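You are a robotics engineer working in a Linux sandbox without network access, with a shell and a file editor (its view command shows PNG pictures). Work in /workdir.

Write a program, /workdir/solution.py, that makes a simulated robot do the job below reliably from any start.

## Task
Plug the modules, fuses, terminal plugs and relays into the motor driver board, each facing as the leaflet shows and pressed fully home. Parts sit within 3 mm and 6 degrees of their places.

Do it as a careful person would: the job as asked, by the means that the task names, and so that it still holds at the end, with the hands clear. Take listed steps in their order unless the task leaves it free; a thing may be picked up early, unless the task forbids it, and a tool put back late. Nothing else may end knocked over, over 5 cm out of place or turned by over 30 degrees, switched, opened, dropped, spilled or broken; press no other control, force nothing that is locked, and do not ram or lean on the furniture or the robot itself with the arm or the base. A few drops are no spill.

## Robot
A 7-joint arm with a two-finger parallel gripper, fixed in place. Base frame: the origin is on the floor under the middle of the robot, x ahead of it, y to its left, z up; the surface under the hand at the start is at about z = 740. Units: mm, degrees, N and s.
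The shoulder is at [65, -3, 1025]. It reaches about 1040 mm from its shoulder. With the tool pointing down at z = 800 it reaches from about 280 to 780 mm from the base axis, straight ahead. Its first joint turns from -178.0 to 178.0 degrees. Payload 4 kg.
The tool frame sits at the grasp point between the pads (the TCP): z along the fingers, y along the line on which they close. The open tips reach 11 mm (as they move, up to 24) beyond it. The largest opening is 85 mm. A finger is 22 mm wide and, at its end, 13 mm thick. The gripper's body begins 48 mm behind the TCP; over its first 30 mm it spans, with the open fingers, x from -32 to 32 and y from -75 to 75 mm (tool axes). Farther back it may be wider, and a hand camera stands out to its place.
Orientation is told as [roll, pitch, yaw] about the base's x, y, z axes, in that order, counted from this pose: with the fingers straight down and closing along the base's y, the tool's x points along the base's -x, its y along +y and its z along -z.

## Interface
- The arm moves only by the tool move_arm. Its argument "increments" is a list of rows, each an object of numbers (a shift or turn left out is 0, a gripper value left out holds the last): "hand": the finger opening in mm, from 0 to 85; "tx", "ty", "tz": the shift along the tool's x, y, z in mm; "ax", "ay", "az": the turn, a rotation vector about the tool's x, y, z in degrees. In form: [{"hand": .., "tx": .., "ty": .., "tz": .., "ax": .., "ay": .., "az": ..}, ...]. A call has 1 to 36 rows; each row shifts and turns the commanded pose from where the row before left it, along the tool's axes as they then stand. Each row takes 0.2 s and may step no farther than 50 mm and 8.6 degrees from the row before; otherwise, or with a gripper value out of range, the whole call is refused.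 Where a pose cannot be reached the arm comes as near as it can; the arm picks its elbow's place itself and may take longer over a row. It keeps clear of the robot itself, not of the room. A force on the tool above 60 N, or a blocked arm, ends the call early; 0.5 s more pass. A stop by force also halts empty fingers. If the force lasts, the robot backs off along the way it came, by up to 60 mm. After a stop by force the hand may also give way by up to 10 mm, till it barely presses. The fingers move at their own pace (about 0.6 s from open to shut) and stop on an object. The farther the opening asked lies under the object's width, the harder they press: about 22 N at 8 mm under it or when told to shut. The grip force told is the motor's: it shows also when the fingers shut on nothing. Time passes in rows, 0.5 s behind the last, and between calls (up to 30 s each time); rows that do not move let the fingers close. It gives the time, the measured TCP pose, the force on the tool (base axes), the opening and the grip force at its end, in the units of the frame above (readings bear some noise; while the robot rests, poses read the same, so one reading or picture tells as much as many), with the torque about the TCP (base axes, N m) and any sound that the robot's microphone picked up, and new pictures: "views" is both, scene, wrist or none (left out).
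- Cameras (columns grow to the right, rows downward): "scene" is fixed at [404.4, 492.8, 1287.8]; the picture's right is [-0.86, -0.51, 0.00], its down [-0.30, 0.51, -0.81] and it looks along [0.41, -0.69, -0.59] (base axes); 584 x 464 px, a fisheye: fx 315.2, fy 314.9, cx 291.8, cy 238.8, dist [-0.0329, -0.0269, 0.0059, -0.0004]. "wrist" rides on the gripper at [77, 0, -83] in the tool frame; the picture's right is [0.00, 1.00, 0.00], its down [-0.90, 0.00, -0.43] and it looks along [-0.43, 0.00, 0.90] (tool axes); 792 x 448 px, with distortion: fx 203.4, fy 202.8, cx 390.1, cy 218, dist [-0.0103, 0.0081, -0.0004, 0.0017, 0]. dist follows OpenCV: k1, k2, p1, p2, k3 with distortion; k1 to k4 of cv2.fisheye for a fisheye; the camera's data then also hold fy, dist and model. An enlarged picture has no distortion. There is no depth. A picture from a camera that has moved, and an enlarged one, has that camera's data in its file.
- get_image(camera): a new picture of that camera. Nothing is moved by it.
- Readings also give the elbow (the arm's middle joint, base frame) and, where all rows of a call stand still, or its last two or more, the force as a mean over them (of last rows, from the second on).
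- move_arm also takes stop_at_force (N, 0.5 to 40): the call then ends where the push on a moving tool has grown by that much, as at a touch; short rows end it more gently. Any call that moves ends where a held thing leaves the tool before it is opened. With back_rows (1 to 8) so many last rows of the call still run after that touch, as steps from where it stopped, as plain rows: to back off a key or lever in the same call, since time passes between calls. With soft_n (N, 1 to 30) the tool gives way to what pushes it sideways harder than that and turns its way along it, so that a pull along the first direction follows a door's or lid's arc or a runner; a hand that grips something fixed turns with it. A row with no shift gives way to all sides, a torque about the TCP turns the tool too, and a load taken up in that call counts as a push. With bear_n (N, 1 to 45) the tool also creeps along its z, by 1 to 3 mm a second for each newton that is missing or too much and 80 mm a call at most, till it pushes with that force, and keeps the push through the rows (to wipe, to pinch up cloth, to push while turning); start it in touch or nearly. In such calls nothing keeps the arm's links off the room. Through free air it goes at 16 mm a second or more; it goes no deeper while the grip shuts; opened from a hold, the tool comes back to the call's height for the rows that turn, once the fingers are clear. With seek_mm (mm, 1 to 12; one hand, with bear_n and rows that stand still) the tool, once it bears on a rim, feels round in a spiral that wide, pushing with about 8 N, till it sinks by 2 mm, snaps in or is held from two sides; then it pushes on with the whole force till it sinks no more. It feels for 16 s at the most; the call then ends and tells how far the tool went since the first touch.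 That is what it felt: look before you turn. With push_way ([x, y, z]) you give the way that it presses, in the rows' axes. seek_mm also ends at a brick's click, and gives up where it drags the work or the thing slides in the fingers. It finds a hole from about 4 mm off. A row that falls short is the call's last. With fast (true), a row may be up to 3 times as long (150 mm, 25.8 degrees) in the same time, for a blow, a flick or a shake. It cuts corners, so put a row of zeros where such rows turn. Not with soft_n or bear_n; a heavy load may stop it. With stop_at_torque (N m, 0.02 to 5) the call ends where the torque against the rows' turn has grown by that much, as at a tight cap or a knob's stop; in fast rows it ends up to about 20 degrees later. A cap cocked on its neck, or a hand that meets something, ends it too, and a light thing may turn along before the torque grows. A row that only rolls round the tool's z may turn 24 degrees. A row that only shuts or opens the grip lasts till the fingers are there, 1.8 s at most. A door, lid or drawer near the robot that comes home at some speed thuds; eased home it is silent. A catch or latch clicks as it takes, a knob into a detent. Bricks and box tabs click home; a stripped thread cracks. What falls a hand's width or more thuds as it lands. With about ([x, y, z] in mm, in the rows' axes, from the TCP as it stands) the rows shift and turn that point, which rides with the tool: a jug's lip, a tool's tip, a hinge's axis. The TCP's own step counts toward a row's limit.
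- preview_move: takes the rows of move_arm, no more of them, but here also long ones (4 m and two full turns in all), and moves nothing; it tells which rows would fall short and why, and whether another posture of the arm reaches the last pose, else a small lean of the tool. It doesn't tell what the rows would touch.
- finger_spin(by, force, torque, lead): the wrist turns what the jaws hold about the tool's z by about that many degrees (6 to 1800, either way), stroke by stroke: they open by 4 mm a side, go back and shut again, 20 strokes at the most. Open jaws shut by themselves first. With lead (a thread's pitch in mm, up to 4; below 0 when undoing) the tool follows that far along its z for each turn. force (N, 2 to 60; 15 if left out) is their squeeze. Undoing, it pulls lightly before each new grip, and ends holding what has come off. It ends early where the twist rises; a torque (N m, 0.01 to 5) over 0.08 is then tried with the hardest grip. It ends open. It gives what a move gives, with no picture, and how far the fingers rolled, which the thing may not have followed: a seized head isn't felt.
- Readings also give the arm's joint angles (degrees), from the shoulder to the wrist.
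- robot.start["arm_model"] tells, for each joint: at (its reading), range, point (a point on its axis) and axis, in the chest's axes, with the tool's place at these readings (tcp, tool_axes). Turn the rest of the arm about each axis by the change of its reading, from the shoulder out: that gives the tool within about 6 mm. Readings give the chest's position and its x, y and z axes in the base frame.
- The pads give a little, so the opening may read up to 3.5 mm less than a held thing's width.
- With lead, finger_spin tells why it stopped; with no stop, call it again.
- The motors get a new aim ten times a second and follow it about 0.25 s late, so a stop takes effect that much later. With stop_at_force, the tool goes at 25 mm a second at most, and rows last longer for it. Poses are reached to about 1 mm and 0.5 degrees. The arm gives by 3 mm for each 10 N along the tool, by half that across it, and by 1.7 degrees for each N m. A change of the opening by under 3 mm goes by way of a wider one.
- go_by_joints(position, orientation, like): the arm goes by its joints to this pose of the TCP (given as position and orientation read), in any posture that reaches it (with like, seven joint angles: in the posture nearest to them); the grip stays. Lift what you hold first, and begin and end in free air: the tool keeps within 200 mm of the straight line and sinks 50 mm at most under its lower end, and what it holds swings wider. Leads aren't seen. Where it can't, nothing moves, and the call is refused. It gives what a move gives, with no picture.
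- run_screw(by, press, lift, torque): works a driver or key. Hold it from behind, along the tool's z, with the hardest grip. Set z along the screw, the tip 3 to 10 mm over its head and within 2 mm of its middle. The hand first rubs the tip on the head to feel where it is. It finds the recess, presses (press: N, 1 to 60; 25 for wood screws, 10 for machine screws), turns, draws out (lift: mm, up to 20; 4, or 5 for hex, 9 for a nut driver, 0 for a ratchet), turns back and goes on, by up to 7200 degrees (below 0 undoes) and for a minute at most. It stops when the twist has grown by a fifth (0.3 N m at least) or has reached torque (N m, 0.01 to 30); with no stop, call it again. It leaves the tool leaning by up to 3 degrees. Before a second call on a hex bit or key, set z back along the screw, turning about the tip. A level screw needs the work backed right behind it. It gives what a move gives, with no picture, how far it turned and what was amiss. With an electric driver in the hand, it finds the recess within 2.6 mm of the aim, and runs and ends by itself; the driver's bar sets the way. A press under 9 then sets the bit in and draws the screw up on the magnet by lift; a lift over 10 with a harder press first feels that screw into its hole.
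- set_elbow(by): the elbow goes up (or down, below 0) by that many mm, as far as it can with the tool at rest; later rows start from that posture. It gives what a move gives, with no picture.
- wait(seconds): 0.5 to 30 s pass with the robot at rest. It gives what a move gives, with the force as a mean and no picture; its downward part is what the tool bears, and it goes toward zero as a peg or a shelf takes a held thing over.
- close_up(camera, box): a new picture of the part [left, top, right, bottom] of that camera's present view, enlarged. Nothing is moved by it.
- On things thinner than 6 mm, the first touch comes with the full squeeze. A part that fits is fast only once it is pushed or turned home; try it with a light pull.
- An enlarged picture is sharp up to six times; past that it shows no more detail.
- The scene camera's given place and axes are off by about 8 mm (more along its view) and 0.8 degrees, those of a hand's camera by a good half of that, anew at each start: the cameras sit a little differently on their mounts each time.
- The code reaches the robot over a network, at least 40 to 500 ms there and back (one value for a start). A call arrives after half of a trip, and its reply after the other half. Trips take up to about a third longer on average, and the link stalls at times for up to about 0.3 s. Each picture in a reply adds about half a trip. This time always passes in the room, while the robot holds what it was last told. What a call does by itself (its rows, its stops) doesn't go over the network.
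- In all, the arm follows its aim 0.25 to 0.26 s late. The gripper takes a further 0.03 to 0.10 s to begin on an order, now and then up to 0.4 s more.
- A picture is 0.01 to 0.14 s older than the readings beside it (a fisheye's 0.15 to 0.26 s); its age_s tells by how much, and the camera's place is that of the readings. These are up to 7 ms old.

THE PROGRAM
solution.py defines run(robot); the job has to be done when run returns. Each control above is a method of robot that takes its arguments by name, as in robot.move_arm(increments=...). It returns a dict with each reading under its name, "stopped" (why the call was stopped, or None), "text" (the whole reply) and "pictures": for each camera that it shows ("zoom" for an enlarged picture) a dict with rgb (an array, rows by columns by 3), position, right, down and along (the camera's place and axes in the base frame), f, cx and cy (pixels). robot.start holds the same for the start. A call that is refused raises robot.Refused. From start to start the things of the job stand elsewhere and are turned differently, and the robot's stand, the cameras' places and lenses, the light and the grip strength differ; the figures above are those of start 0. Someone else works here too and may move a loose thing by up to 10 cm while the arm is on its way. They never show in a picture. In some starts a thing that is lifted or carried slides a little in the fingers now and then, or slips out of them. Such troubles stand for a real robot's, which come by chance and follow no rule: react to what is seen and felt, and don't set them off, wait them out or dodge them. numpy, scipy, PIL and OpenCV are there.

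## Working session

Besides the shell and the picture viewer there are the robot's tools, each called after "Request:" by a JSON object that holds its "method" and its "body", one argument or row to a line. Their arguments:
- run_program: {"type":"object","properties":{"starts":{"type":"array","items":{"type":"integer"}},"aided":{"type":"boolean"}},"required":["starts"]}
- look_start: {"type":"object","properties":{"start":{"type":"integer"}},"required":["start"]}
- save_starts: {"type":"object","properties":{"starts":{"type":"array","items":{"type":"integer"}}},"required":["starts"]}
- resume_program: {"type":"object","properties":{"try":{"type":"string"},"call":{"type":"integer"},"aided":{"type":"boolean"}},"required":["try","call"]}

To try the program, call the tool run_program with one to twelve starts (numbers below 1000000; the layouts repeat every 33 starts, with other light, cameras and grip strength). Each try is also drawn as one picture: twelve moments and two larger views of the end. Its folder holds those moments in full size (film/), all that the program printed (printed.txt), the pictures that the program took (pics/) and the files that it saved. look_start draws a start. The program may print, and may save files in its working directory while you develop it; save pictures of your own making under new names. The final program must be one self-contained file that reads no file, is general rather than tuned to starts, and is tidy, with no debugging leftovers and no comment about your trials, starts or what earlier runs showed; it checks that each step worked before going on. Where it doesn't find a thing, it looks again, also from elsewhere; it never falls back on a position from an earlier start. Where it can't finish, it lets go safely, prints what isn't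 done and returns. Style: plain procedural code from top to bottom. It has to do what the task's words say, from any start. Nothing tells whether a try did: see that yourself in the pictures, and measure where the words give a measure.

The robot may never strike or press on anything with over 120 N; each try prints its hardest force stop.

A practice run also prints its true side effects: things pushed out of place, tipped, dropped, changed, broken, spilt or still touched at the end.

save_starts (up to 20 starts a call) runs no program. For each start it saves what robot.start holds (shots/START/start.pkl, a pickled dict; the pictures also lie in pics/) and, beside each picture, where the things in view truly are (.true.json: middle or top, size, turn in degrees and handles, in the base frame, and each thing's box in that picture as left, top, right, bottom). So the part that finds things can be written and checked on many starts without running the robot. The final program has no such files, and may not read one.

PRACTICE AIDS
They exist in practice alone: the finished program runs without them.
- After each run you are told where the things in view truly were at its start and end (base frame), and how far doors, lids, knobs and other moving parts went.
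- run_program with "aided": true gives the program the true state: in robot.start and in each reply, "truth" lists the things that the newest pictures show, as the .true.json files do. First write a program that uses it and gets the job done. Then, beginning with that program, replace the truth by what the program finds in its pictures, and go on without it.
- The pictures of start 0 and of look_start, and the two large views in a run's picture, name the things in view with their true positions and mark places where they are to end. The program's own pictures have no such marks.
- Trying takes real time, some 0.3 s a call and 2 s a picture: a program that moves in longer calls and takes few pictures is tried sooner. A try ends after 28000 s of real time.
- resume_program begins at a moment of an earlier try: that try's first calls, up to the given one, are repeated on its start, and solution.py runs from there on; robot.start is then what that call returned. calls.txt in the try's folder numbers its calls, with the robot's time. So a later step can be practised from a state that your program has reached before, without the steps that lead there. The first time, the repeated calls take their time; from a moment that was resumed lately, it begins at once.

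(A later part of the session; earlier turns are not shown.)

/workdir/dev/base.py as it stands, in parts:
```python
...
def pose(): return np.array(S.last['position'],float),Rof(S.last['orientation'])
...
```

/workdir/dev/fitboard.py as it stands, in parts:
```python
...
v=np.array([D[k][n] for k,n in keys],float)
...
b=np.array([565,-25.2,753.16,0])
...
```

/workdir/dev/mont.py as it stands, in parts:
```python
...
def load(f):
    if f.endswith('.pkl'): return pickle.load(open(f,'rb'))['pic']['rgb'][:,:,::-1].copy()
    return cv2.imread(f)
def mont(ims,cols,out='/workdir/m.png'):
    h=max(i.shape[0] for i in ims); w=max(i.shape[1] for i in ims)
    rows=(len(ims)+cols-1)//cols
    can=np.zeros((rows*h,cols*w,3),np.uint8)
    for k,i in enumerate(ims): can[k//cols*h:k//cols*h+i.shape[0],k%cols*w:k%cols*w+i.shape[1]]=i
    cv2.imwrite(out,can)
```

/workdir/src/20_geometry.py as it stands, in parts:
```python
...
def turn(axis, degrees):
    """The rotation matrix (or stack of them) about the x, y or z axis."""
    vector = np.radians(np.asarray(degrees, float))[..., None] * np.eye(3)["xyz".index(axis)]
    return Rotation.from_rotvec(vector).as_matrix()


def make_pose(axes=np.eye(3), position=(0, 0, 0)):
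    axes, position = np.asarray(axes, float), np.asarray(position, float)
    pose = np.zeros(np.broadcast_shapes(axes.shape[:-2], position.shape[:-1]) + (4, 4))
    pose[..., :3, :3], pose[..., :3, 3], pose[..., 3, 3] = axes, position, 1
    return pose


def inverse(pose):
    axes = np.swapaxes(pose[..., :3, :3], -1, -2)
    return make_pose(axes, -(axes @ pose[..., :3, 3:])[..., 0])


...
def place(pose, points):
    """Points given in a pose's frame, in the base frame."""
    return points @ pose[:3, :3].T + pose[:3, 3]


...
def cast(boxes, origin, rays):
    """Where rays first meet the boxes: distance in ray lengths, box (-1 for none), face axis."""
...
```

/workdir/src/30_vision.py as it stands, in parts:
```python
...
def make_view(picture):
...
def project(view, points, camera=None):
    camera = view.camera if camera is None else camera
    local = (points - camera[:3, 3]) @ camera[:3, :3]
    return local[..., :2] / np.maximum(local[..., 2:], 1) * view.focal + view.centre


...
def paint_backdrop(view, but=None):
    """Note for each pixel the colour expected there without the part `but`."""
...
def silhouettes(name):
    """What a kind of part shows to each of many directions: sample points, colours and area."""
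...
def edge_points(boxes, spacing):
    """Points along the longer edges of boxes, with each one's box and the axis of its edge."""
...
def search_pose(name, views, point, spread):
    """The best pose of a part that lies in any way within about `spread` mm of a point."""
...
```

```bash
cd /workdir; cat dev/base.py dev/kin.py dev/ba.py dev/mont.py; cat solution.py | tail -60; cat shots/3/pics/000_scene.true.json | head -c 1500
```

```text
import numpy as np, cv2, pickle, time
from scipy.spatial.transform import Rotation as Rot
R0=np.diag([-1.,1,-1])
def Rof(o): return Rot.from_euler('xyz',o,degrees=True).as_matrix()@R0
def Oof(R): return Rot.from_matrix(R@R0).as_euler('xyz',degrees=True)
class S: pass
def init(robot):
    S.r=robot; S.last=robot.start; S.n=0
def pose(): return np.array(S.last['position'],float),Rof(S.last['orientation'])
def rows_to(p0,Ra,p1,Rb,step=45,ang=8,hand=None):
    rv=Rot.from_matrix(Ra.T@Rb).as_rotvec()
    n=max(1,int(np.ceil(np.linalg.norm(p1-p0)/step)),int(np.ceil(np.degrees(np.linalg.norm(rv))/ang)))
    rows=[];R=Ra
    for i in range(n):
        t=R.T@(p1-p0)/n; a=np.degrees(rv)/n
        row=dict(tx=t[0],ty=t[1],tz=t[2],ax=a[0],ay=a[1],az=a[2])
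        row={k:float(v) for k,v in row.items()}
        if hand is not None: row['hand']=hand
        rows.append(row); R=R@Rot.from_rotvec(rv/n).as_matrix()
    return rows
def go(p,R,hand=None,**kw):
    p0,Ra=pose()
    rows=rows_to(p0,Ra,np.array(p,float),R,hand=hand)
    for i in range(0,len(rows),36):
        S.last=S.r.move_arm(increments=rows[i:i+36],**kw)
    return S.last
def save(name,pic):
    pickle.dump(dict(pic=pic,pos=S.last['position'],ori=S.last['orientation']),open(name+'.pkl','wb'))
CAMP=np.array([77.,0,-83]); 
def cam_pose(target,dist,yaw=0,tilt=0):
    # camera axis tilted by tilt from straight down
    R=Rof([0,25.4-tilt,yaw])
    al=R@np.array([-0.429,0,0.903])
    return np.array(target)-al*dist-R@CAMP,R
CAMR=np.array([[0,1,0],[-0.9033,0,-0.429],[-0.429,0,0.9033]])
def zoom_at(P,mag=6):
    p,R=pose(); w=S.r.start['pictures']['wrist']
    c=CAMR@(R.T@(np.array(P)-p)-CAMP)
    u=w['cx']+w['f']*c[0]/c[2]; v=w['cy']+w['f']*c[1]/c[2]
    a,b=396/mag,224/mag
    u=np.clip(u,a,792-a); v=np.clip(v,b,448-b)
    z=S.r.close_up(camera='wrist',box=[int(round(u-a)),int(round(v-b)),int(round(u+a)),int(round(v+b))])
    S.last=dict(S.last); 
    return z['pictures']['zoom']
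def still(n=2): S.last=S.r.move_arm(increments=[{}]*n)
SHOULDER=np.array([60.,0,1025]); L1,L2,L3=420.8,314.4,309.5
LIM=np.array([175,126,175,145,175,117,175.])
def rz(a):
    a=np.radians(a); c,s=np.cos(a),np.sin(a); return np.array([[c,-s,0],[s,c,0],[0,0,1]])
def ry(a):
    a=np.radians(a); c,s=np.cos(a),np.sin(a); return np.array([[c,0,s],[0,1,0],[-s,0,c]])
def fk(q):
    A=rz(q[0])@ry(q[1]); e=SHOULDER+L1*A[:,2]
    A=A@rz(-q[2])@ry(q[3]); w=e+L2*A[:,2]
    A=A@rz(-q[4])@ry(q[5])@rz(180-q[6])
    return w+L3*A[:,2],A,e,w
def ik(p,R,j3=0):
    w=p-L3*R[:,2]-SHOULDER
    c=(w@w-L1**2-L2**2)/(2*L1*L2)
    if abs(c)>0.985: return None
    j4=np.degrees(np.arccos(c)); v=np.array([0,0,L1])+rz(-j3)@ry(j4)@[0,0,L2]
    r2=w[0]**2+w[1]**2-v[1]**2
    if r2<=0: return None
    r=np.sqrt(r2); j1=np.degrees(np.arctan2(w[1],w[0])-np.arctan2(v[1],r)); j2=np.degrees(np.arctan2(r,w[2])-np.arctan2(v[0],v[2]))
    B=(rz(j1)@ry(j2)@rz(-j3)@ry(j4)).T@R@rz(180)
    j5=-np.degrees(np.arctan2(B[1,2],B[0,2])); j6=np.degrees(np.arccos(np.clip(B[2,2],-1,1))); j7=-np.degrees(np.arctan2(B[2,1],-B[2,0]))
    q=np.array([j1,j2,j3,j4,j5,j6,j7])
    return q if (abs(q)<LIM-3).all() else None
def goj(p,R,q=None,hand=None):
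    p=np.array(p,float)
    if q is None: q=next(x for x in (ik(p,R,j) for j in (0,30,-30,60,-60)) if x is not None)
    q0=np.array(S.last['joint angles']); p0,Ra=pose()
    ts=np.linspace(0,1,200); F=[fk(q0+(q-q0)*t) for t in ts]
    dp=p0-F[0][0]; dr=Rot.from_matrix(F[0][1].T@Ra).as_rotvec()
    W=[(f[0]+dp*(1-t),f[1]@Rot.from_rotvec(dr*(1-t)).as_matrix()) for f,t in zip(F,ts)]
    d=[max(np.linalg.norm(b[0]-a[0])/46,np.degrees(Rot.from_matrix(a[1].T@b[1]).magnitude())/7.6) for a,b in zip(W,W[1:])]
    s=np.r_[0,np.cumsum(d)]; n=max(1,int(np.ceil(s[-1])))
    K=[W[min(199,np.searchsorted(s,x-1e-9))] for x in np.linspace(0,s[-1],n+1)]
    rows=sum((rows_to(*a,*b,step=49.5,ang=8.5,hand=hand) for a,b in zip(K,K[1:])),[])+[{}]
    for i in range(0,len(rows),36): S.last=S.r.move_arm(increments=rows[i:i+36])
    return q
import cv2,numpy as np,pickle,sys
from scipy.spatial.transform import Rotation as Rot
from scipy.optimize import least_squares
def L(f): return pickle.load(open(f,'rb'))['pic']
def cam(p,c):
    R=np.array([p['right'],p['down'],p['along']]); u,_,vt=np.linalg.svd(R); R=u@vt
    pos=np.array(p['position'])+R.T@c[3:6]
    R=Rot.from_rotvec(c[:3]).as_matrix()@R
    f=p['f']*(1+(c[6] if len(c)>6 else 0))
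    return R,pos,np.array([[f,0,p['cx']],[0,f,p['cy']],[0,0,1]])
def Hplane(p,c,z):
    R,pos,K=cam(p,c); return K@np.c_[R[:,0],R[:,1],R@(np.array([0,0,z])-pos)]
def warp(p,c,z,x0,y0,w,h,s):
    A=np.array([[0,-1/s,x0],[-1/s,0,y0],[0,0,1]])
    H=Hplane(p,c,z)@A
    return cv2.warpPerspective(p['rgb'],H,(w,h),flags=cv2.INTER_CUBIC|cv2.WARP_INVERSE_MAP),H
def proj(p,c,X):
    R,pos,K=cam(p,c); q=(X-pos)@R.T@K.T; return q[:,:2]/q[:,2:]
def rays(p,c,uv):
    R,pos,K=cam(p,c); d=np.c_[uv,np.ones(len(uv))]@np.linalg.inv(K).T@R; return pos,d/np.linalg.norm(d,axis=1)[:,None]
def onplane(p,c,uv,z):
    o,d=rays(p,c,uv); return o+d*((z-o[2])/d[:,2])[:,None]
if __name__=='__main__':
    P=[L(f'runs/004_start3/b{i:02d}.pkl') for i in range(25)]
    c=np.zeros(7); z=746
    sift=cv2.SIFT_create(1500)
    F=[]
    for p in P:
        w,H=warp(p,c,z,660,170,1400,880,4)
        g=w[:,:,0]; m=cv2.erode((w.sum(2)>0).astype(np.uint8),np.ones((15,15)))
        k,d=sift.detectAndCompute(g,m); xy=np.array([a.pt for a in k])
        F.append((xy,d,cv2.perspectiveTransform(xy[None],H)[0]))
    M=[]
    for i in range(25):
        for j in range(i):
            a,b=F[i],F[j]
            D=np.linalg.norm(a[0][:,None]-b[0],axis=2)<70
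            dd=np.sqrt(np.maximum((a[1]**2).sum(1)[:,None]+(b[1]**2).sum(1)-2*a[1]@b[1].T,0))+1e4*~D
            o=np.argsort(dd,1)[:,:2]; r=np.arange(len(o))
            ok=(dd[r,o[:,0]]<.7*dd[r,o[:,1]])&(dd[r,o[:,0]]<220)
            if ok.sum()<12: continue
            A,inl=cv2.estimateAffine2D(a[0][ok],b[0][o[ok,0]],ransacReprojThreshold=1.5)
            if A is None or inl.sum()<12: continue
            ii=r[ok][inl[:,0]>0][:40]; M.append((i,j,a[2][ii],b[2][o[ii,0]]))
    print(len(M))
    def res(x,usef=1):
        c=x[:7].copy(); c[6]*=usef
        return np.concatenate([(onplane(P[i],c,u,x[7])-onplane(P[j],c,v,x[7]))[:,:2].ravel() for i,j,u,v in M])
    for usef in (0,1):
        s=least_squares(res,np.r_[c,z],loss='cauchy',f_scale=.2,x_scale=[.01]*3+[2]*3+[.01,2],args=(usef,))
        print(np.degrees(s.x[:3]),s.x[3:],np.median(abs(s.fun)))
    c=s.x[:7]; z=s.x[7]
    for k in range(25):
        e=[(onplane(P[i],c,u,z)-onplane(P[j],c,v,z))[:,:2]*(1 if i==k else -1) for i,j,u,v in M if k in(i,j)]
        if e: print(k,len(e),np.median(np.vstack(e),0).round(2))
    pickle.dump((s.x,M),open('dev/cal3.pkl','wb'))
import cv2,numpy as np,pickle,sys
def load(f):
    if f.endswith('.pkl'): return pickle.load(open(f,'rb'))['pic']['rgb'][:,:,::-1].copy()
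    return cv2.imread(f)
def mont(ims,cols,out='/workdir/m.png'):
    h=max(i.shape[0] for i in ims); w=max(i.shape[1] for i in ims)
    rows=(len(ims)+cols-1)//cols
    can=np.zeros((rows*h,cols*w,3),np.uint8)
    for k,i in enumerate(ims): can[k//cols*h:k//cols*h+i.shape[0],k%cols*w:k%cols*w+i.shape[1]]=i
    cv2.imwrite(out,can)
    R=Rof([0,25.4-tilt,yaw])
    al=R@np.array([-0.429,0,0.903])
    return np.array(target)-al*dist-R@CAMP,R
CAMR=np.array([[0,1,0],[-0.9033,0,-0.429],[-0.429,0,0.9033]])
def zoom_at(P,mag=6):
    p,R=pose(); w=S.r.start['pictures']['wrist']
    c=CAMR@(R.T@(np.array(P)-p)-CAMP)
    u=w['cx']+w['f']*c[0]/c[2]; v=w['cy']+w['f']*c[1]/c[2]
    a,b=396/mag,224/mag
    u=np.clip(u,a,792-a); v=np.clip(v,b,448-b)
    z=S.r.close_up(camera='wrist',box=[int(round(u-a)),int(round(v-b)),int(round(u+a)),int(round(v+b))])
    S.last=dict(S.last); 
    return z['pictures']['zoom']
def still(n=2): S.last=S.r.move_arm(increments=[{}]*n)
SHOULDER=np.array([60.,0,1025]); L1,L2,L3=420.8,314.4,309.5
LIM=np.array([175,126,175,145,175,117,175.])
def rz(a):
    a=np.radians(a); c,s=np.cos(a),np.sin(a); return np.array([[c,-s,0],[s,c,0],[0,0,1]])
def ry(a):
    a=np.radians(a); c,s=np.cos(a),np.sin(a); return np.array([[c,0,s],[0,1,0],[-s,0,c]])
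def fk(q):
    A=rz(q[0])@ry(q[1]); e=SHOULDER+L1*A[:,2]
    A=A@rz(-q[2])@ry(q[3]); w=e+L2*A[:,2]
    A=A@rz(-q[4])@ry(q[5])@rz(180-q[6])
    return w+L3*A[:,2],A,e,w
def ik(p,R,j3=0):
    w=p-L3*R[:,2]-SHOULDER
    c=(w@w-L1**2-L2**2)/(2*L1*L2)
    if abs(c)>0.985: return None
    j4=np.degrees(np.arccos(c)); v=np.array([0,0,L1])+rz(-j3)@ry(j4)@[0,0,L2]
    r2=w[0]**2+w[1]**2-v[1]**2
    if r2<=0: return None
    r=np.sqrt(r2); j1=np.degrees(np.arctan2(w[1],w[0])-np.arctan2(v[1],r)); j2=np.degrees(np.arctan2(r,w[2])-np.arctan2(v[0],v[2]))
    B=(rz(j1)@ry(j2)@rz(-j3)@ry(j4)).T@R@rz(180)
    j5=-np.degrees(np.arctan2(B[1,2],B[0,2])); j6=np.degrees(np.arccos(np.clip(B[2,2],-1,1))); j7=-np.degrees(np.arctan2(B[2,1],-B[2,0]))
    q=np.array([j1,j2,j3,j4,j5,j6,j7])
    return q if (abs(q)<LIM-3).all() else None
def goj(p,R,q=None,hand=None):
    p=np.array(p,float)
    if q is None: q=next(x for x in (ik(p,R,j) for j in (0,30,-30,60,-60)) if x is not None)
    q0=np.array(S.last['joint angles']); p0,Ra=pose()
    ts=np.linspace(0,1,200); F=[fk(q0+(q-q0)*t) for t in ts]
    dp=p0-F[0][0]; dr=Rot.from_matrix(F[0][1].T@Ra).as_rotvec()
    W=[(f[0]+dp*(1-t),f[1]@Rot.from_rotvec(dr*(1-t)).as_matrix()) for f,t in zip(F,ts)]
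    d=[max(np.linalg.norm(b[0]-a[0])/46,np.degrees(Rot.from_matrix(a[1].T@b[1]).magnitude())/7.6) for a,b in zip(W,W[1:])]
    s=np.r_[0,np.cumsum(d)]; n=max(1,int(np.ceil(s[-1])))
    K=[W[min(199,np.searchsorted(s,x-1e-9))] for x in np.linspace(0,s[-1],n+1)]
    rows=sum((rows_to(*a,*b,step=49.5,ang=8.5,hand=hand) for a,b in zip(K,K[1:])),[])+[{}]
    for i in range(0,len(rows),36): S.last=S.r.move_arm(increments=rows[i:i+36])
    return q
def run(robot):
    init(robot); k=0
    p,R=pose(); go([p[0],p[1],1080],R)
    for x,y in ((565,245),(565,-290),(565,-25)):
      for yaw,ti in ((180,0),(130,35),(230,35)):
        p,R=cam_pose([x,y,745],300,yaw,ti)
        if ik(p,R) is None: continue
        goj(p,R); still()
        save('t%02d'%k,zoom_at([x,y,745],3)); k+=1
    p,R=cam_pose([790,-110,810],250,-40,50); goj(p,R); still(); save('leaf',zoom_at([785,-112,800],6))
{"time_s": 0.0, "things": [{"name": "plug-in relay", "centre": [725.0, 377.0, 761.0], "size": [22.0, 28.0, 42.0], "yaw": -113.0, "tilt": 0, "foot_top_z": [740.0, 782.0], "box": [228, 365, 238, 377]}, {"name": "plug-in relay", "centre": [590.0, 247.0, 758.0], "size": [22.0, 28.0, 42.0], "yaw": 90.0, "tilt": 90, "foot_top_z": [744.0, 772.0], "box": [211, 392, 227, 406]}, {"name": "plug-in relay", "centre": [349.0, -297.0, 761.0], "size": [22.0, 28.0, 42.0], "yaw": -78.0, "tilt": 0, "foot_top_z": [740.0, 782.0], "box": [254, 545, 278, 565]}, {"name": "stepper driver", "centre": [603.0, 339.0, 755.0], "size": [20.0, 16.0, 22.0], "yaw": -114.0, "tilt": 0, "foot_top_z": [744.0, 766.0]}, {"name": "stepper driver", "centre": [381.0, -64.0, 751.0], "size": [20.0, 16.0, 22.0], "yaw": 130.0, "tilt": 0, "foot_top_z": [740.0, 762.0], "box": [203, 480, 217, 492]}, {"name": "stepper driver", "centre": [411.0, -285.0, 751.0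], "size": [20.0, 16.0, 22.0], "yaw": -88.0, "tilt": 0, "foot_top_z": [740.0, 762.0], "box": [282, 536, 297, 546]}, {"name": "wide terminal plug", "centre": [591.0, 294.0, 754.0], "size": [20.0, 14.0, 20.0], "yaw": -158.0, "tilt": 0, "foot_top_z": [744.0, 764.0], "box": [207, 389, 215, 398]}, {"name": "wide terminal plug", "centre": [677.0, -68.0, 750.0], "size": [20.0, 14.0, 20.0], "yaw": -139.0, "tilt": 0, "foot_top_z": [740.0, 760.0], "box": [308, 435, 314, 445]}, {"name": "wide terminal plug", "centre": [683.0, 13.0, 750.0], "size": [20.0, 14.0, 20.0], "yaw": 14.0, "ti
```

```bash
cd /workdir; cat dev/fitboard.py dev/fit.py; python3 -c "
import pickle;d=pickle.load(open('dev/cal3b.pkl','rb'));print(d)
s=pickle.load(open('shots/3/start.pkl','rb'));print({k:(v if k!='pictures' else {c:{a:(b if a!='rgb' else b.shape) for a,b in p.items()} for c,p in v.items()}) for k,v in s.items()})"
```

```text
from fit import *
x,_=pickle.load(open('dev/cal3.pkl','rb')); c=x[:7].copy(); c[6]=0
P=[L(f'runs/004_start3/b{i:02d}.pkl') for i in range(25)]
SOCK=[('rel',-105,56),('rel',-55,56),('rel',-5,56),('dis',55,56),('fus',115,56),('drv',-105,-4),('drv',-55,-4),('drv',-5,-4),('pro',55,-4),('fus',115,-4),('wid',-105,-58),('wid',-55,-58),('wid',-5,-58),('nar',55,-58),('fus',115,-58)]
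D=dict(rel=dict(ox=28,oy=34,sx=24,sy=30,h=11,y1=-8,l1=16,y2=8,l2=10.5,w=1.8),dis=dict(ox=24,oy=24.3,sx=20,sy=20.3,h=8.5,y1=-7.62,l1=14.5,w=1.6),
 fus=dict(ox=26,oy=12,sx=22,sy=8,h=10,x1=4.6,l1=6,w=1.8),drv=dict(ox=28.3,oy=21.7,sx=24.3,sy=17.7,h=8.5,y1=-6.35,l1=19.5,w=1.6),pro=dict(ox=46.6,oy=24.3,sx=42.6,sy=20.3,h=8.5,y1=-7.62,l1=37.3,w=1.6),
 wid=dict(ox=28.3,oy=15.4,sx=24.3,sy=11.4,h=10,l1=20.3,w=7.4),nar=dict(ox=18.2,oy=15.4,sx=14.2,sy=11.4,h=10,l1=10.2,w=7.4))
keys=[(k,n) for k in D for n in D[k]]
def model(v):
    d={k:{} for k in D}
    for (k,n),a in zip(keys,v): d[k][n]=a
    B=[];C=[];lines=[]
    for k,x,y in SOCK:
        s=d[k]; B.append(bx(x,y,s['sx'],s['sy'],0,s['h'])); C.append(0)
        if k=='fus': sl=[(-s['x1'],0,s['l1']),(s['x1'],0,s['l1'])]
        elif k in('wid','nar'): sl=[(0,0,s['l1'])]
        else: sl=[(0,s['y1'],s['l1']),(0,s.get('y2',-s['y1']),s.get('l2',s['l1']))]
        for a,b,l in sl: B.append(bx(x+a,y+b,l,s['w'],s['h'],s['h']+.01)); C.append(1)
        lines.append(bx(x,y,s['ox'],s['oy'],0,0))
    return np.array(B),np.array(C),np.array(lines)
v=np.array([D[k][n] for k,n in keys],float)
def bp(b): return Rot.from_euler('z',b[3]-90,degrees=True).as_matrix(),b[:3]
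b=np.array([565,-25.2,753.16,0])
B,C,Ln=model(v); bi,ax,fr=esamples(B,[1]*len(B),2.5); k=fr[:,2]>0; bi,ax,fr=bi[k],ax[k],fr[k]
li,lax,lfr=esamples(Ln,[1]*15,3); k=lfr[:,2]==0; li,lax,lfr=li[k],lax[k],lfr[k]
def ridge(p,c,Rm,tm,B,Ln,r):
    X=pts(Ln,li,lfr); R,pos,K=cam(p,c); o=Rm.T@(pos-tm); uv=proj(p,c,X@Rm.T+tm); t=proj(p,c,(X+.1*np.eye(3)[lax])@Rm.T+tm)-uv; t/=np.linalg.norm(t,axis=1)[:,None]; n=np.c_[t[:,1],-t[:,0]]
    ok=(cast(B+[[-.6,-.6,0],[.6,.6,0]],o,X-o)[0]>1)&(uv>r+4).all(1)&(uv<np.array([792,447])-r-4).all(1); i=np.where(ok)[0]
    pr=profile(cv2.GaussianBlur(p['rgb'][:,:,0].astype(np.float32),(0,0),.8),uv[i],n[i],r+3)
    g=pr[:,3:-3]-(pr[:,6:]+pr[:,:-6])/2; off,st=peak(pr[:,3:-3],g); k=st>12; i=i[k]
    return i,uv[i]+off[k,None]*n[i],n[i]
dl=np.zeros((25,3))
def cc(c,j,dl): q=c.copy(); q[3:6]+=dl[j]; return q
for it,r in enumerate((6,5,4,3,3)):
    B,C,Ln=model(v); Rm,tm=bp(b)
    M=[ridge(p,cc(c,j,dl),Rm,tm,B,Ln,r) for j,p in enumerate(P)]
    E=[measure(p,cc(c,j,dl),Rm,tm,B,C,np.zeros(len(B)),bi,ax,fr,r+1) for j,p in enumerate(P)]
    def res(x):
        c=x[:7];Rm,tm=bp(x[7:11]); dl=x[11:86].reshape(25,3); B,C,Ln=model(x[86:]); out=[]
        XL=pts(Ln,li,lfr)@Rm.T+tm; XB=pts(B,bi,fr)@Rm.T+tm
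        for j,p in enumerate(P):
            out.append(((proj(p,cc(c,j,dl),np.r_[XL[M[j][0]],XB[E[j][0]]])-np.r_[M[j][1],E[j][1]])*np.r_[M[j][2],E[j][2]]).sum(1))
        return np.r_[np.concatenate(out),dl.ravel()*2]
    x=np.r_[c,b,dl.ravel(),v]
    for _ in range(2):
        r0=res(x); J=np.array([(res(x+1e-4*e)-r0)/1e-4 for e in np.eye(len(x))]).T; w=1/(1+(r0/(r/6))**2)
        x=x-np.linalg.solve(J.T@(J*w[:,None])+1e-3*np.eye(len(x)),J.T@(w*r0))
    c=x[:7];b=x[7:11];dl=x[11:86].reshape(25,3);v=x[86:]
    print(np.median(abs(r0)),len(r0))
np.set_printoptions(precision=3,suppress=True,linewidth=200)
print(np.degrees(c[:3]),c[3:],b); print(dl.T.round(2))
for k in D: print(k,{n:round(float(a),2) for (kk,n),a in zip(keys,v) if kk==k})
pickle.dump((c,b),open('dev/cal3b.pkl','wb'))
import sys; sys.path.insert(0,'/workdir/dev')
import numpy as np, cv2, pickle
from scipy.spatial.transform import Rotation as Rot
from scipy.optimize import least_squares
from ba import L,cam,proj
from mont import mont
def cast(B,o,d):
    inv=1/np.where(abs(d)<1e-9,1e-9,d)
    t0=(B[None,:,0]-o)*inv[:,None]; t1=(B[None,:,1]-o)*inv[:,None]
    tn=np.minimum(t0,t1); near=tn.max(2); near[near>np.maximum(t0,t1).min(2)]=np.inf
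    i=near.argmin(1); r=np.arange(len(d)); t=near[r,i]
    return t,np.where(np.isfinite(t),i,-1),tn[r,i].argmax(1)
def bx(cx,cy,sx,sy,z0,z1): return [[cx-sx/2,cy-sy/2,z0],[cx+sx/2,cy+sy/2,z1]]
def esamples(B,use,step=1.5):
    out=[]
    for i,b in enumerate(B):
        if not use[i]: continue
        s=b[1]-b[0]
        for a in range(3):
            if s[a]<1.5: continue
            n=max(1,int(s[a]/step))
            for u in (0,1):
                for v in (0,1):
                    for k in range(n):
                        f=np.zeros(3); f[a]=(k+.5)/n*(1-1/s[a])+.5/s[a]; f[(a+1)%3]=u; f[(a+2)%3]=v; out.append((i,a,*f))
    out=np.array(out); return out[:,0].astype(int),out[:,1].astype(int),out[:,2:]
def pts(B,bi,fr): return B[bi,0]+fr*(B[bi,1]-B[bi,0])
def profile(img,uv,n,r,tang=(-1.5,0,1.5)):
    s=np.arange(-r,r+1); t=np.c_[-n[:,1],n[:,0]]; acc=0
    for k in tang:
        m=(uv[:,None]+k*t[:,None]+s[None,:,None]*n[:,None]).astype(np.float32)
        acc=acc+cv2.remap(img,m[...,0],m[...,1],cv2.INTER_LINEAR,borderMode=cv2.BORDER_REPLICATE)
    return acc/len(tang)
def peak(g,w):
    ism=(g[:,1:-1]>=g[:,:-2])&(g[:,1:-1]>=g[:,2:])
    sc=ism*w[:,1:-1]; k=sc.argmax(1)+1; r=np.arange(len(g))
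    a,b,c=g[r,k-1],g[r,k],g[r,k+1]
    return k+.5*(a-c)/np.minimum(a-2*b+c,-1e-6)-(g.shape[1]-1)/2,sc.max(1)
def measure(p,c,Rm,tm,B,cls,rad,bi,ax,fr,r):
    R,pos,K=cam(p,c); X=pts(B,bi,fr); o=Rm.T@(pos-tm)
    uv=proj(p,c,X@Rm.T+tm); t=proj(p,c,(X+.1*np.eye(3)[ax])@Rm.T+tm)-uv; ln=np.linalg.norm(t,axis=1); t/=ln[:,None]; n=np.c_[t[:,1],-t[:,0]]
    d=X-o; tt,_,_=cast(B,o,d); ok=(1-np.minimum(tt,1))*np.linalg.norm(d,axis=1)<.15
    Ki=np.linalg.inv(K).T@R@Rm
    s=[cast(B,o,np.c_[uv+k*n,np.ones(len(uv))]@Ki) for k in (-1.2,1.2)]
    ca,cb=[np.where(x[1]<0,-1,cls[x[1]]) for x in s]
    sil=(s[0][1]==bi)!=(s[1][1]==bi)
    ok&=((ca!=cb)|((s[0][2]!=s[1][2])&(rad[bi]<.3)))&(ln>.2*.1*K[0,0]/np.linalg.norm(d,axis=1))
    ok&=(uv>r+2).all(1)&(uv<np.array([792,447])-r-2).all(1)
    i=np.where(ok)[0]
    if len(i)==0: return None
    if 'img' not in p: p['img']=cv2.GaussianBlur(p['rgb'].astype(np.float32),(0,0),.6)
    pr=profile(p['img'],uv[i],n[i],r+1); g=np.linalg.norm(pr[:,2:]-pr[:,:-2],axis=2); lg=np.linalg.norm(np.log(pr[:,2:]+15)-np.log(pr[:,:-2]+15),axis=2)
    off,st=peak(g,np.minimum(lg,.5)*np.exp(-.5*(np.arange(-r,r+1)/(r*.6))**2))
    # rounding
    dd=d[i]/np.linalg.norm(d[i],axis=1)[:,None]; m=np.cross(dd,np.eye(3)[ax[i]]); m/=np.linalg.norm(m,axis=1)[:,None]
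    inset=rad[bi[i]]*(abs(m).sum(1)-1)*K[0,0]/np.linalg.norm(d[i],axis=1)*sil[i]*np.where(s[0][1][i]==bi[i],1,-1)
    k=st>.06; i=i[k]
    return i,uv[i]+(off[k]+inset[k])[:,None]*n[i],n[i]
def draw(p,c,Rm,tm,B,up=2,meas=None,box=None):
    bi,ax,fr=esamples(B,[1]*len(B),.3); X=pts(B,bi,fr); R,pos,K=cam(p,c); o=Rm.T@(pos-tm); d=X-o
    ok=np.concatenate([(1-np.minimum(cast(B,o,q)[0],1))*np.linalg.norm(q,axis=1)<.15 for q in np.array_split(d,len(d)//2000+1)])
    uv=proj(p,c,X[ok]@Rm.T+tm); im=cv2.resize((255*(p['rgb'][:,:,::-1]/255.)**.7).astype(np.uint8),None,fx=up,fy=up,interpolation=cv2.INTER_CUBIC)
    q=((uv+.5)*up-.5).round().astype(int); k=(q>=0).all(1)&(q<im.shape[1::-1]).all(1); im[q[k,1],q[k,0]]=(255,255,0)
    if box:
        m=(q.min(0)+q.max(0))//2; im=cv2.getRectSubPix(im,box,(float(m[0]),float(m[1])))
    return im
(array([ 7.40390361e-04, -1.89824299e-03, -2.08241968e-03, -1.04796379e+00,
       -3.49993248e+00,  6.12537733e+00, -3.87176519e-04]), array([ 5.65082740e+02, -2.48955933e+01,  7.53127632e+02, -8.74494907e-02]))
{'stopped': None, 'text': 'time: 0.0\nposition: [452.0, 84.7, 1048.8]\norientation: [0.0, 0.0, 0.0]\nft_force: [-0.3, -0.1, -0.4]\ntorque: [-0.02, 0.01, -0.02]\nopening: 85.0\nfinger_force: 0.1\njoint angles: [-31.7, 24.8, -64.7, 89.4, 22.6, 80.2, 145.1]\nelbow: [202.3, -96.5, 1407.4]\nchest position: [-0.1, 0.1, 1024.9]\nchest axes: [[1.0, 0.0, 0.0], [0.0, 1.0, 0.0], [0.0, 0.0, 1.0]]', 'time': 0.0, 'position': [452.0, 84.7, 1048.8], 'orientation': [0.0, 0.0, 0.0], 'ft_force': [-0.3, -0.1, -0.4], 'torque': [-0.02, 0.01, -0.02], 'opening': 85.0, 'finger_force': 0.1, 'joint angles': [-31.7, 24.8, -64.7, 89.4, 22.6, 80.2, 145.1], 'elbow': [202.3, -96.5, 1407.4], 'chest position': [-0.1, 0.1, 1024.9], 'chest axes': [[1.0, 0.0, 0.0], [0.0, 1.0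, 0.0], [0.0, 0.0, 1.0]], 'pictures': {'scene': {'position': array([ 229. , -490. , 1296.7]), 'right': array([ 0.7386, -0.6742,  0.    ]), 'down': array([-0.0426, -0.0466, -0.998 ]), 'along': array([ 0.6728,  0.7371, -0.0631]), 'f': 315.2, 'cx': 291.8, 'cy': 238.8, 'fy': 314.9, 'dist': array([-0.0329, -0.0269,  0.0059, -0.0004]), 'model': 'fisheye', 'age_s': 0.184, 'rgb': (464, 584, 3)}, 'wrist': {'position': array([ 375.3,   85.4, 1131.3]), 'right': array([-1.e-04,  1.e+00, -8.e-04]), 'down': array([9.032e-01, 5.000e-04, 4.292e-01]), 'along': array([ 4.292e-01, -7.000e-04, -9.032e-01]), 'f': 203.4, 'cx': 390.1, 'cy': 218.0, 'fy': 202.8, 'dist': array([-0.0103,  0.0081, -0.0004,  0.0017,  0.    ]), 'model': 'radial', 'age_s': 0.042, 'rgb': (448, 792, 3)}}, 'arm_model': {'at': [-31.69, 24.8, -64.74, 89.41, 22.64, 80.24, 145.11], 'range': [[-175.0, 175.0], [-126.0, 126.0], [-175.0, 175.0], [2.0, 145.0], [-175.0, 175.0], [-117.0, 117.0], [-175.0, 175.0]], 'point': [[60.0, 0.0, -128.4], [57.2, -4.6, 0.0], [128.9, -56.4, 191.0], [201.0, -97.7, 384.4], [366.5, 24.9, 351.4], [452.0, 84.8, 333.5], [451.9, 84.9, 166.0]], 'axis': [[0.0, 0.0, 1.0], [0.5253, 0.8509, 0.0], [-0.3569, 0.2204, -0.9078], [-0.4743, 0.7944, 0.3794], [-0.8084, -0.5637, 0.1696], [-0.572, 0.8203, 0.0], [0.0001, 0.0001, 1.0]], 'slides': [False, False, False, False, False, False, False], 'tcp': [451.9, 84.9, 24.0], 'tool_axes': [[-1.0, 0.0001, 0.0001], [0.0001, 1.0, -0.0001], [-0.0001, -0.0001, -1.0]]}}
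```

```bash
cd /workdir; export OMP_NUM_THREADS=1
cat > dev/lib.py <<'E'
import glob,sys,json,pickle,time
sys.path.insert(0,'/workdir/dev')
for _f in sorted(glob.glob('/workdir/src/*.py')):
    exec(compile(open(_f).read(),_f,'exec'),globals())
from mont import mont
np.set_printoptions(precision=2,suppress=True,linewidth=200)
def truth(s): return json.load(open(f'/workdir/shots/{s}/pics/000_scene.true.json'))['things']
def overlay(view,name,pose,up=2,size=None,col=(255,255,0),im=None):
    kind=KINDS[name]; pts,_,_=edge_points(kind.boxes,0.25)
    o=place(inverse(pose),view.camera[:3,3]); d=pts-o
    ok=np.concatenate([(1-np.minimum(cast(kind.boxes,o,q)[0],1))*np.linalg.norm(q,axis=1)<.15 for q in np.array_split(d,len(d)//2000+1)])
    if im is None: im=cv2.resize((255*(np.clip(view.rgb[:,:,::-1],0,255)/255.)**.7).astype(np.uint8),None,fx=up,fy=up,interpolation=cv2.INTER_CUBIC)
    q=((project(view,place(pose,pts[ok]))+.5)*up-.5).round().astype(int); k=(q>=0).all(1)&(q<im.shape[1::-1]).all(1); im[q[k,1],q[k,0]]=col
    if size:
        m=(q.min(0)+q.max(0))//2; im=cv2.getRectSubPix(im,size,(float(m[0]),float(m[1])))
    return im
E
cat > dev/t1.py <<'E'
from lib import *
c,b=pickle.load(open('dev/cal3b.pkl','rb'))
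job.mount_error=np.r_[-c[:3],c[3:6]]; job.board=make_pose(turn('z',b[3]-90),b[:3]); job.leaflet=None; job.loose=[]; job.fitted=[]; job.table=739.55
job.random=np.random.default_rng(0); job.reading=dict(opening=85)
T=truth(3)
NM={'plug-in relay':'relay','wide terminal plug':'wide plug','narrow terminal plug':'narrow plug'}
def V(f):
    d=pickle.load(open(f,'rb')); job.tool=make_pose(Rotation.from_euler('xyz',d['ori'],degrees=True).as_matrix()@TOOL_DOWN,d['pos']); v=make_view(d['pic']); return v
v=V('runs/003_start3/p00_0.pkl'); job.table_colour=np.median(v.rgb.reshape(-1,3),0); print(job.table_colour)
print([t['name'] for t in T])
t0=time.time(); silhouettes('relay'); print(time.time()-t0)
ims=[]
for i,t in enumerate(T[:15]):
    name=NM.get(t['name'],t['name'])
    name=next((k for k in KINDS if all(w in name for w in k.split())),None)
    vs=[V(f'runs/003_start3/p{i:02d}_{j}.pkl') for j in range(3)]
    for v in vs: paint_backdrop(v)
    silhouettes(name); t0=time.time()
    f=search_pose(name,vs,np.array(t['centre'])+[3,-3,2],5)
    print(i,name,place(f.pose,KINDS[name].middle)-t['centre'],'tilt %.1f/%d agree %.2f match %.2f lead %.0f  %.1fs'%(np.degrees(np.arccos(f.pose[2,2])),t['tilt'],f.agreement,f.match,f.lead,time.time()-t0))
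    ims+=[overlay(v,name,f.pose,1,(260,260)) for v in vs[:2]]
mont(ims,6)
E
python3 dev/t1.py
python3 -c "
import pickle
for i in range(20):
    s=pickle.load(open(f'shots/{i}/start.pkl','rb')); print(i,s['position'],s['orientation'],s['chest position'],s['chest axes'][0],s['pictures']['wrist']['f'],s['pictures']['wrist']['rgb'].shape,s['joint angles'])"
```

```text
[168.78 141.56 113.62]
['plug-in relay', 'plug-in relay', 'plug-in relay', 'stepper driver', 'stepper driver', 'stepper driver', 'wide terminal plug', 'wide terminal plug', 'wide terminal plug', 'display module', 'processor module', 'narrow terminal plug', 'red blade fuse', 'brown blade fuse', 'grey blade fuse', 'leaflet']
0.4355466365814209
0 relay [ 0.37  0.44 -0.38] tilt 0.5/0 agree 0.66 match 2.58 lead 748  2.5s
1 relay [ 0.08  0.48 -0.57] tilt 90.2/90 agree 0.70 match 2.30 lead 122  2.2s
2 relay [ 0.57  0.05 -0.49] tilt 0.3/0 agree 0.76 match 2.70 lead 869  3.0s
3 stepper driver [-0.03 -0.21 -0.15] tilt 0.3/0 agree 0.64 match 1.65 lead 240  1.8s
4 stepper driver [ 0.82  0.32 -0.4 ] tilt 0.3/0 agree 0.96 match 1.69 lead 127  1.7s
5 stepper driver [-0.01  0.16 -0.22] tilt 0.1/0 agree 0.69 match 1.41 lead 146  2.0s
6 wide plug [-0.04 -0.06 -0.38] tilt 0.6/0 agree 0.86 match 2.16 lead 198  1.7s
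7 wide plug [ 0.6  -0.14 -0.37] tilt 0.4/0 agree 0.80 match 2.41 lead 156  1.6s
8 wide plug [-0.34  0.65 -0.48] tilt 1.2/0 agree 0.71 match 2.42 lead 290  1.7s
9 display module [-0.16  0.5  -0.66] tilt 0.5/0 agree 0.75 match 2.14 lead 861  3.0s
10 processor module [ 0.5   0.73 -0.77] tilt 0.2/0 agree 0.88 match 2.04 lead 575  3.1s
11 narrow plug [ 0.23  0.25 -0.34] tilt 0.5/0 agree 0.83 match 2.58 lead 127  1.6s
12 red fuse [ 0.38  0.2  -0.9 ] tilt 67.1/68 agree 0.83 match 2.38 lead 309  1.6s
13 brown fuse [-0.53  0.58 -0.63] tilt 85.4/86 agree 0.79 match 2.15 lead 146  1.3s
14 grey fuse [ 0.22  0.54 -0.66] tilt 87.2/87 agree 0.76 match 2.34 lead 189  1.5s
0 [279.4, 365.3, 1006.9] [0.0, 0.0, 0.0] [-0.0, 0.1, 1024.9] [1.0, 0.0, 0.0] 203.4 (448, 792, 3) [56.9, 18.2, -2.6, 92.0, 0.9, 69.8, 120.3]
1 [264.7, 375.9, 1068.9] [0.1, 0.0, 0.0] [0.1, 0.1, 1024.7] [1.0, 0.0, 0.0] 203.4 (448, 792, 3) [58.4, 16.4, -3.9, 82.9, 1.1, 80.7, 117.7]
2 [419.3, 285.5, 1017.5] [0.0, 0.0, 0.0] [0.2, -0.0, 1024.8] [1.0, 0.0, 0.0] 203.4 (448, 792, 3) [28.6, 22.8, -14.4, 84.0, 5.7, 73.9, 136.5]
3 [452.0, 84.7, 1048.8] [0.0, 0.0, 0.0] [-0.1, 0.1, 1024.9] [1.0, 0.0, 0.0] 203.4 (448, 792, 3) [-31.7, 24.8, -64.7, 89.4, 22.6, 80.2, 145.1]
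4 [521.8, 151.5, 983.5] [0.0, 0.0, 0.0] [-0.0, -0.1, 1024.8] [1.0, 0.0, 0.0] 203.4 (448, 792, 3) [-9.3, 34.6, -46.9, 81.8, 25.5, 74.6, 140.7]
5 [423.1, 199.8, 1064.1] [0.0, 0.0, 0.0] [-0.1, 0.2, 1024.8] [1.0, 0.0, 0.0] 203.4 (448, 792, 3) [6.4, 17.1, -30.4, 85.4, 8.7, 79.9, 142.8]
6 [168.1, 405.5, 992.5] [0.0, 0.0, 0.0] [0.1, -0.0, 1024.9] [1.0, 0.0, 0.0] 203.4 (448, 792, 3) [75.1, 18.1, 0.2, 95.0, -0.1, 67.0, 105.2]
7 [350.7, 297.4, 1014.7] [0.1, 0.0, 0.0] [0.0, 0.1, 1024.8] [1.0, 0.0, 0.0] 203.4 (448, 792, 3) [45.1, 16.4, -0.5, 92.9, 0.1, 70.6, 134.4]
8 [274.9, 368.7, 1055.3] [0.0, 0.0, 0.0] [-0.0, 0.0, 1024.7] [1.0, 0.0, 0.0] 203.4 (448, 792, 3) [57.8, 16.5, -2.4, 85.2, 0.7, 78.3, 119.7]
9 [543.3, 15.2, 1004.8] [0.0, 0.0, 0.0] [0.0, 0.1, 1025.0] [1.0, 0.0, 0.0] 203.4 (448, 792, 3) [-28.1, 34.8, -52.3, 79.7, 27.5, 78.7, 155.5]
10 [178.7, 393.6, 1011.6] [0.0, 0.0, 0.0] [-0.1, -0.0, 1024.7] [1.0, 0.0, 0.0] 203.4 (448, 792, 3) [73.0, 16.0, 0.0, 94.1, 0.0, 69.9, 107.0]
11 [478.7, 78.3, 1092.1] [0.0, 0.0, 0.0] [0.1, -0.0, 1024.7] [1.0, 0.0, 0.0] 203.4 (448, 792, 3) [-31.6, 30.5, -72.4, 78.2, 29.0, 91.4, 142.6]
12 [481.6, -251.5, 1013.9] [0.0, 0.0, 0.0] [-0.1, -0.1, 1024.8] [1.0, 0.0, 0.0] 203.4 (448, 792, 3) [-10.4, 28.2, 33.6, 79.1, -15.5, 77.3, -135.8]
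13 [507.7, -72.7, 1032.6] [0.0, 0.0, 0.0] [0.2, 0.1, 1024.9] [1.0, 0.0, 0.0] 203.4 (448, 792, 3) [12.5, 22.1, 32.3, 84.3, -11.9, 77.1, -159.5]
14 [480.0, 50.6, 1079.4] [0.0, 0.0, 0.0] [-0.1, -0.1, 1024.8] [1.0, 0.0, 0.0] 203.4 (448, 792, 3) [-32.6, 26.0, -62.1, 80.9, 22.8, 86.5, 151.6]
15 [458.6, 33.0, 1027.7] [0.0, 0.0, 0.0] [-0.0, -0.1, 1024.7] [1.0, 0.0, 0.0] 203.4 (448, 792, 3) [-39.1, 25.7, -64.3, 92.5, 23.6, 76.8, 151.6]
16 [543.3, 9.7, 1006.8] [0.0, 0.0, 0.0] [0.1, 0.0, 1024.8] [1.0, 0.0, 0.0] 203.4 (448, 792, 3) [-28.6, 34.6, -52.0, 79.4, 27.2, 78.9, 156.5]
17 [479.0, -171.0, 1006.2] [0.0, 0.0, 0.0] [0.0, -0.2, 1024.7] [1.0, 0.0, 0.0] 203.4 (448, 792, 3) [6.3, 24.8, 42.8, 88.1, -17.2, 73.9, -141.3]
18 [459.1, 27.0, 1085.6] [0.0, 0.0, 0.0] [0.1, -0.0, 1024.7] [1.0, 0.0, 0.0] 203.4 (448, 792, 3) [-44.8, 37.9, -91.1, 83.9, 38.1, 95.5, 137.7]
19 [370.5, -316.5, 1064.4] [0.0, 0.0, 0.0] [0.0, 0.1, 1024.8] [1.0, 0.0, 0.0] 203.4 (448, 792, 3) [-44.5, 18.4, 1.7, 80.8, -0.5, 80.8, -133.8]
```

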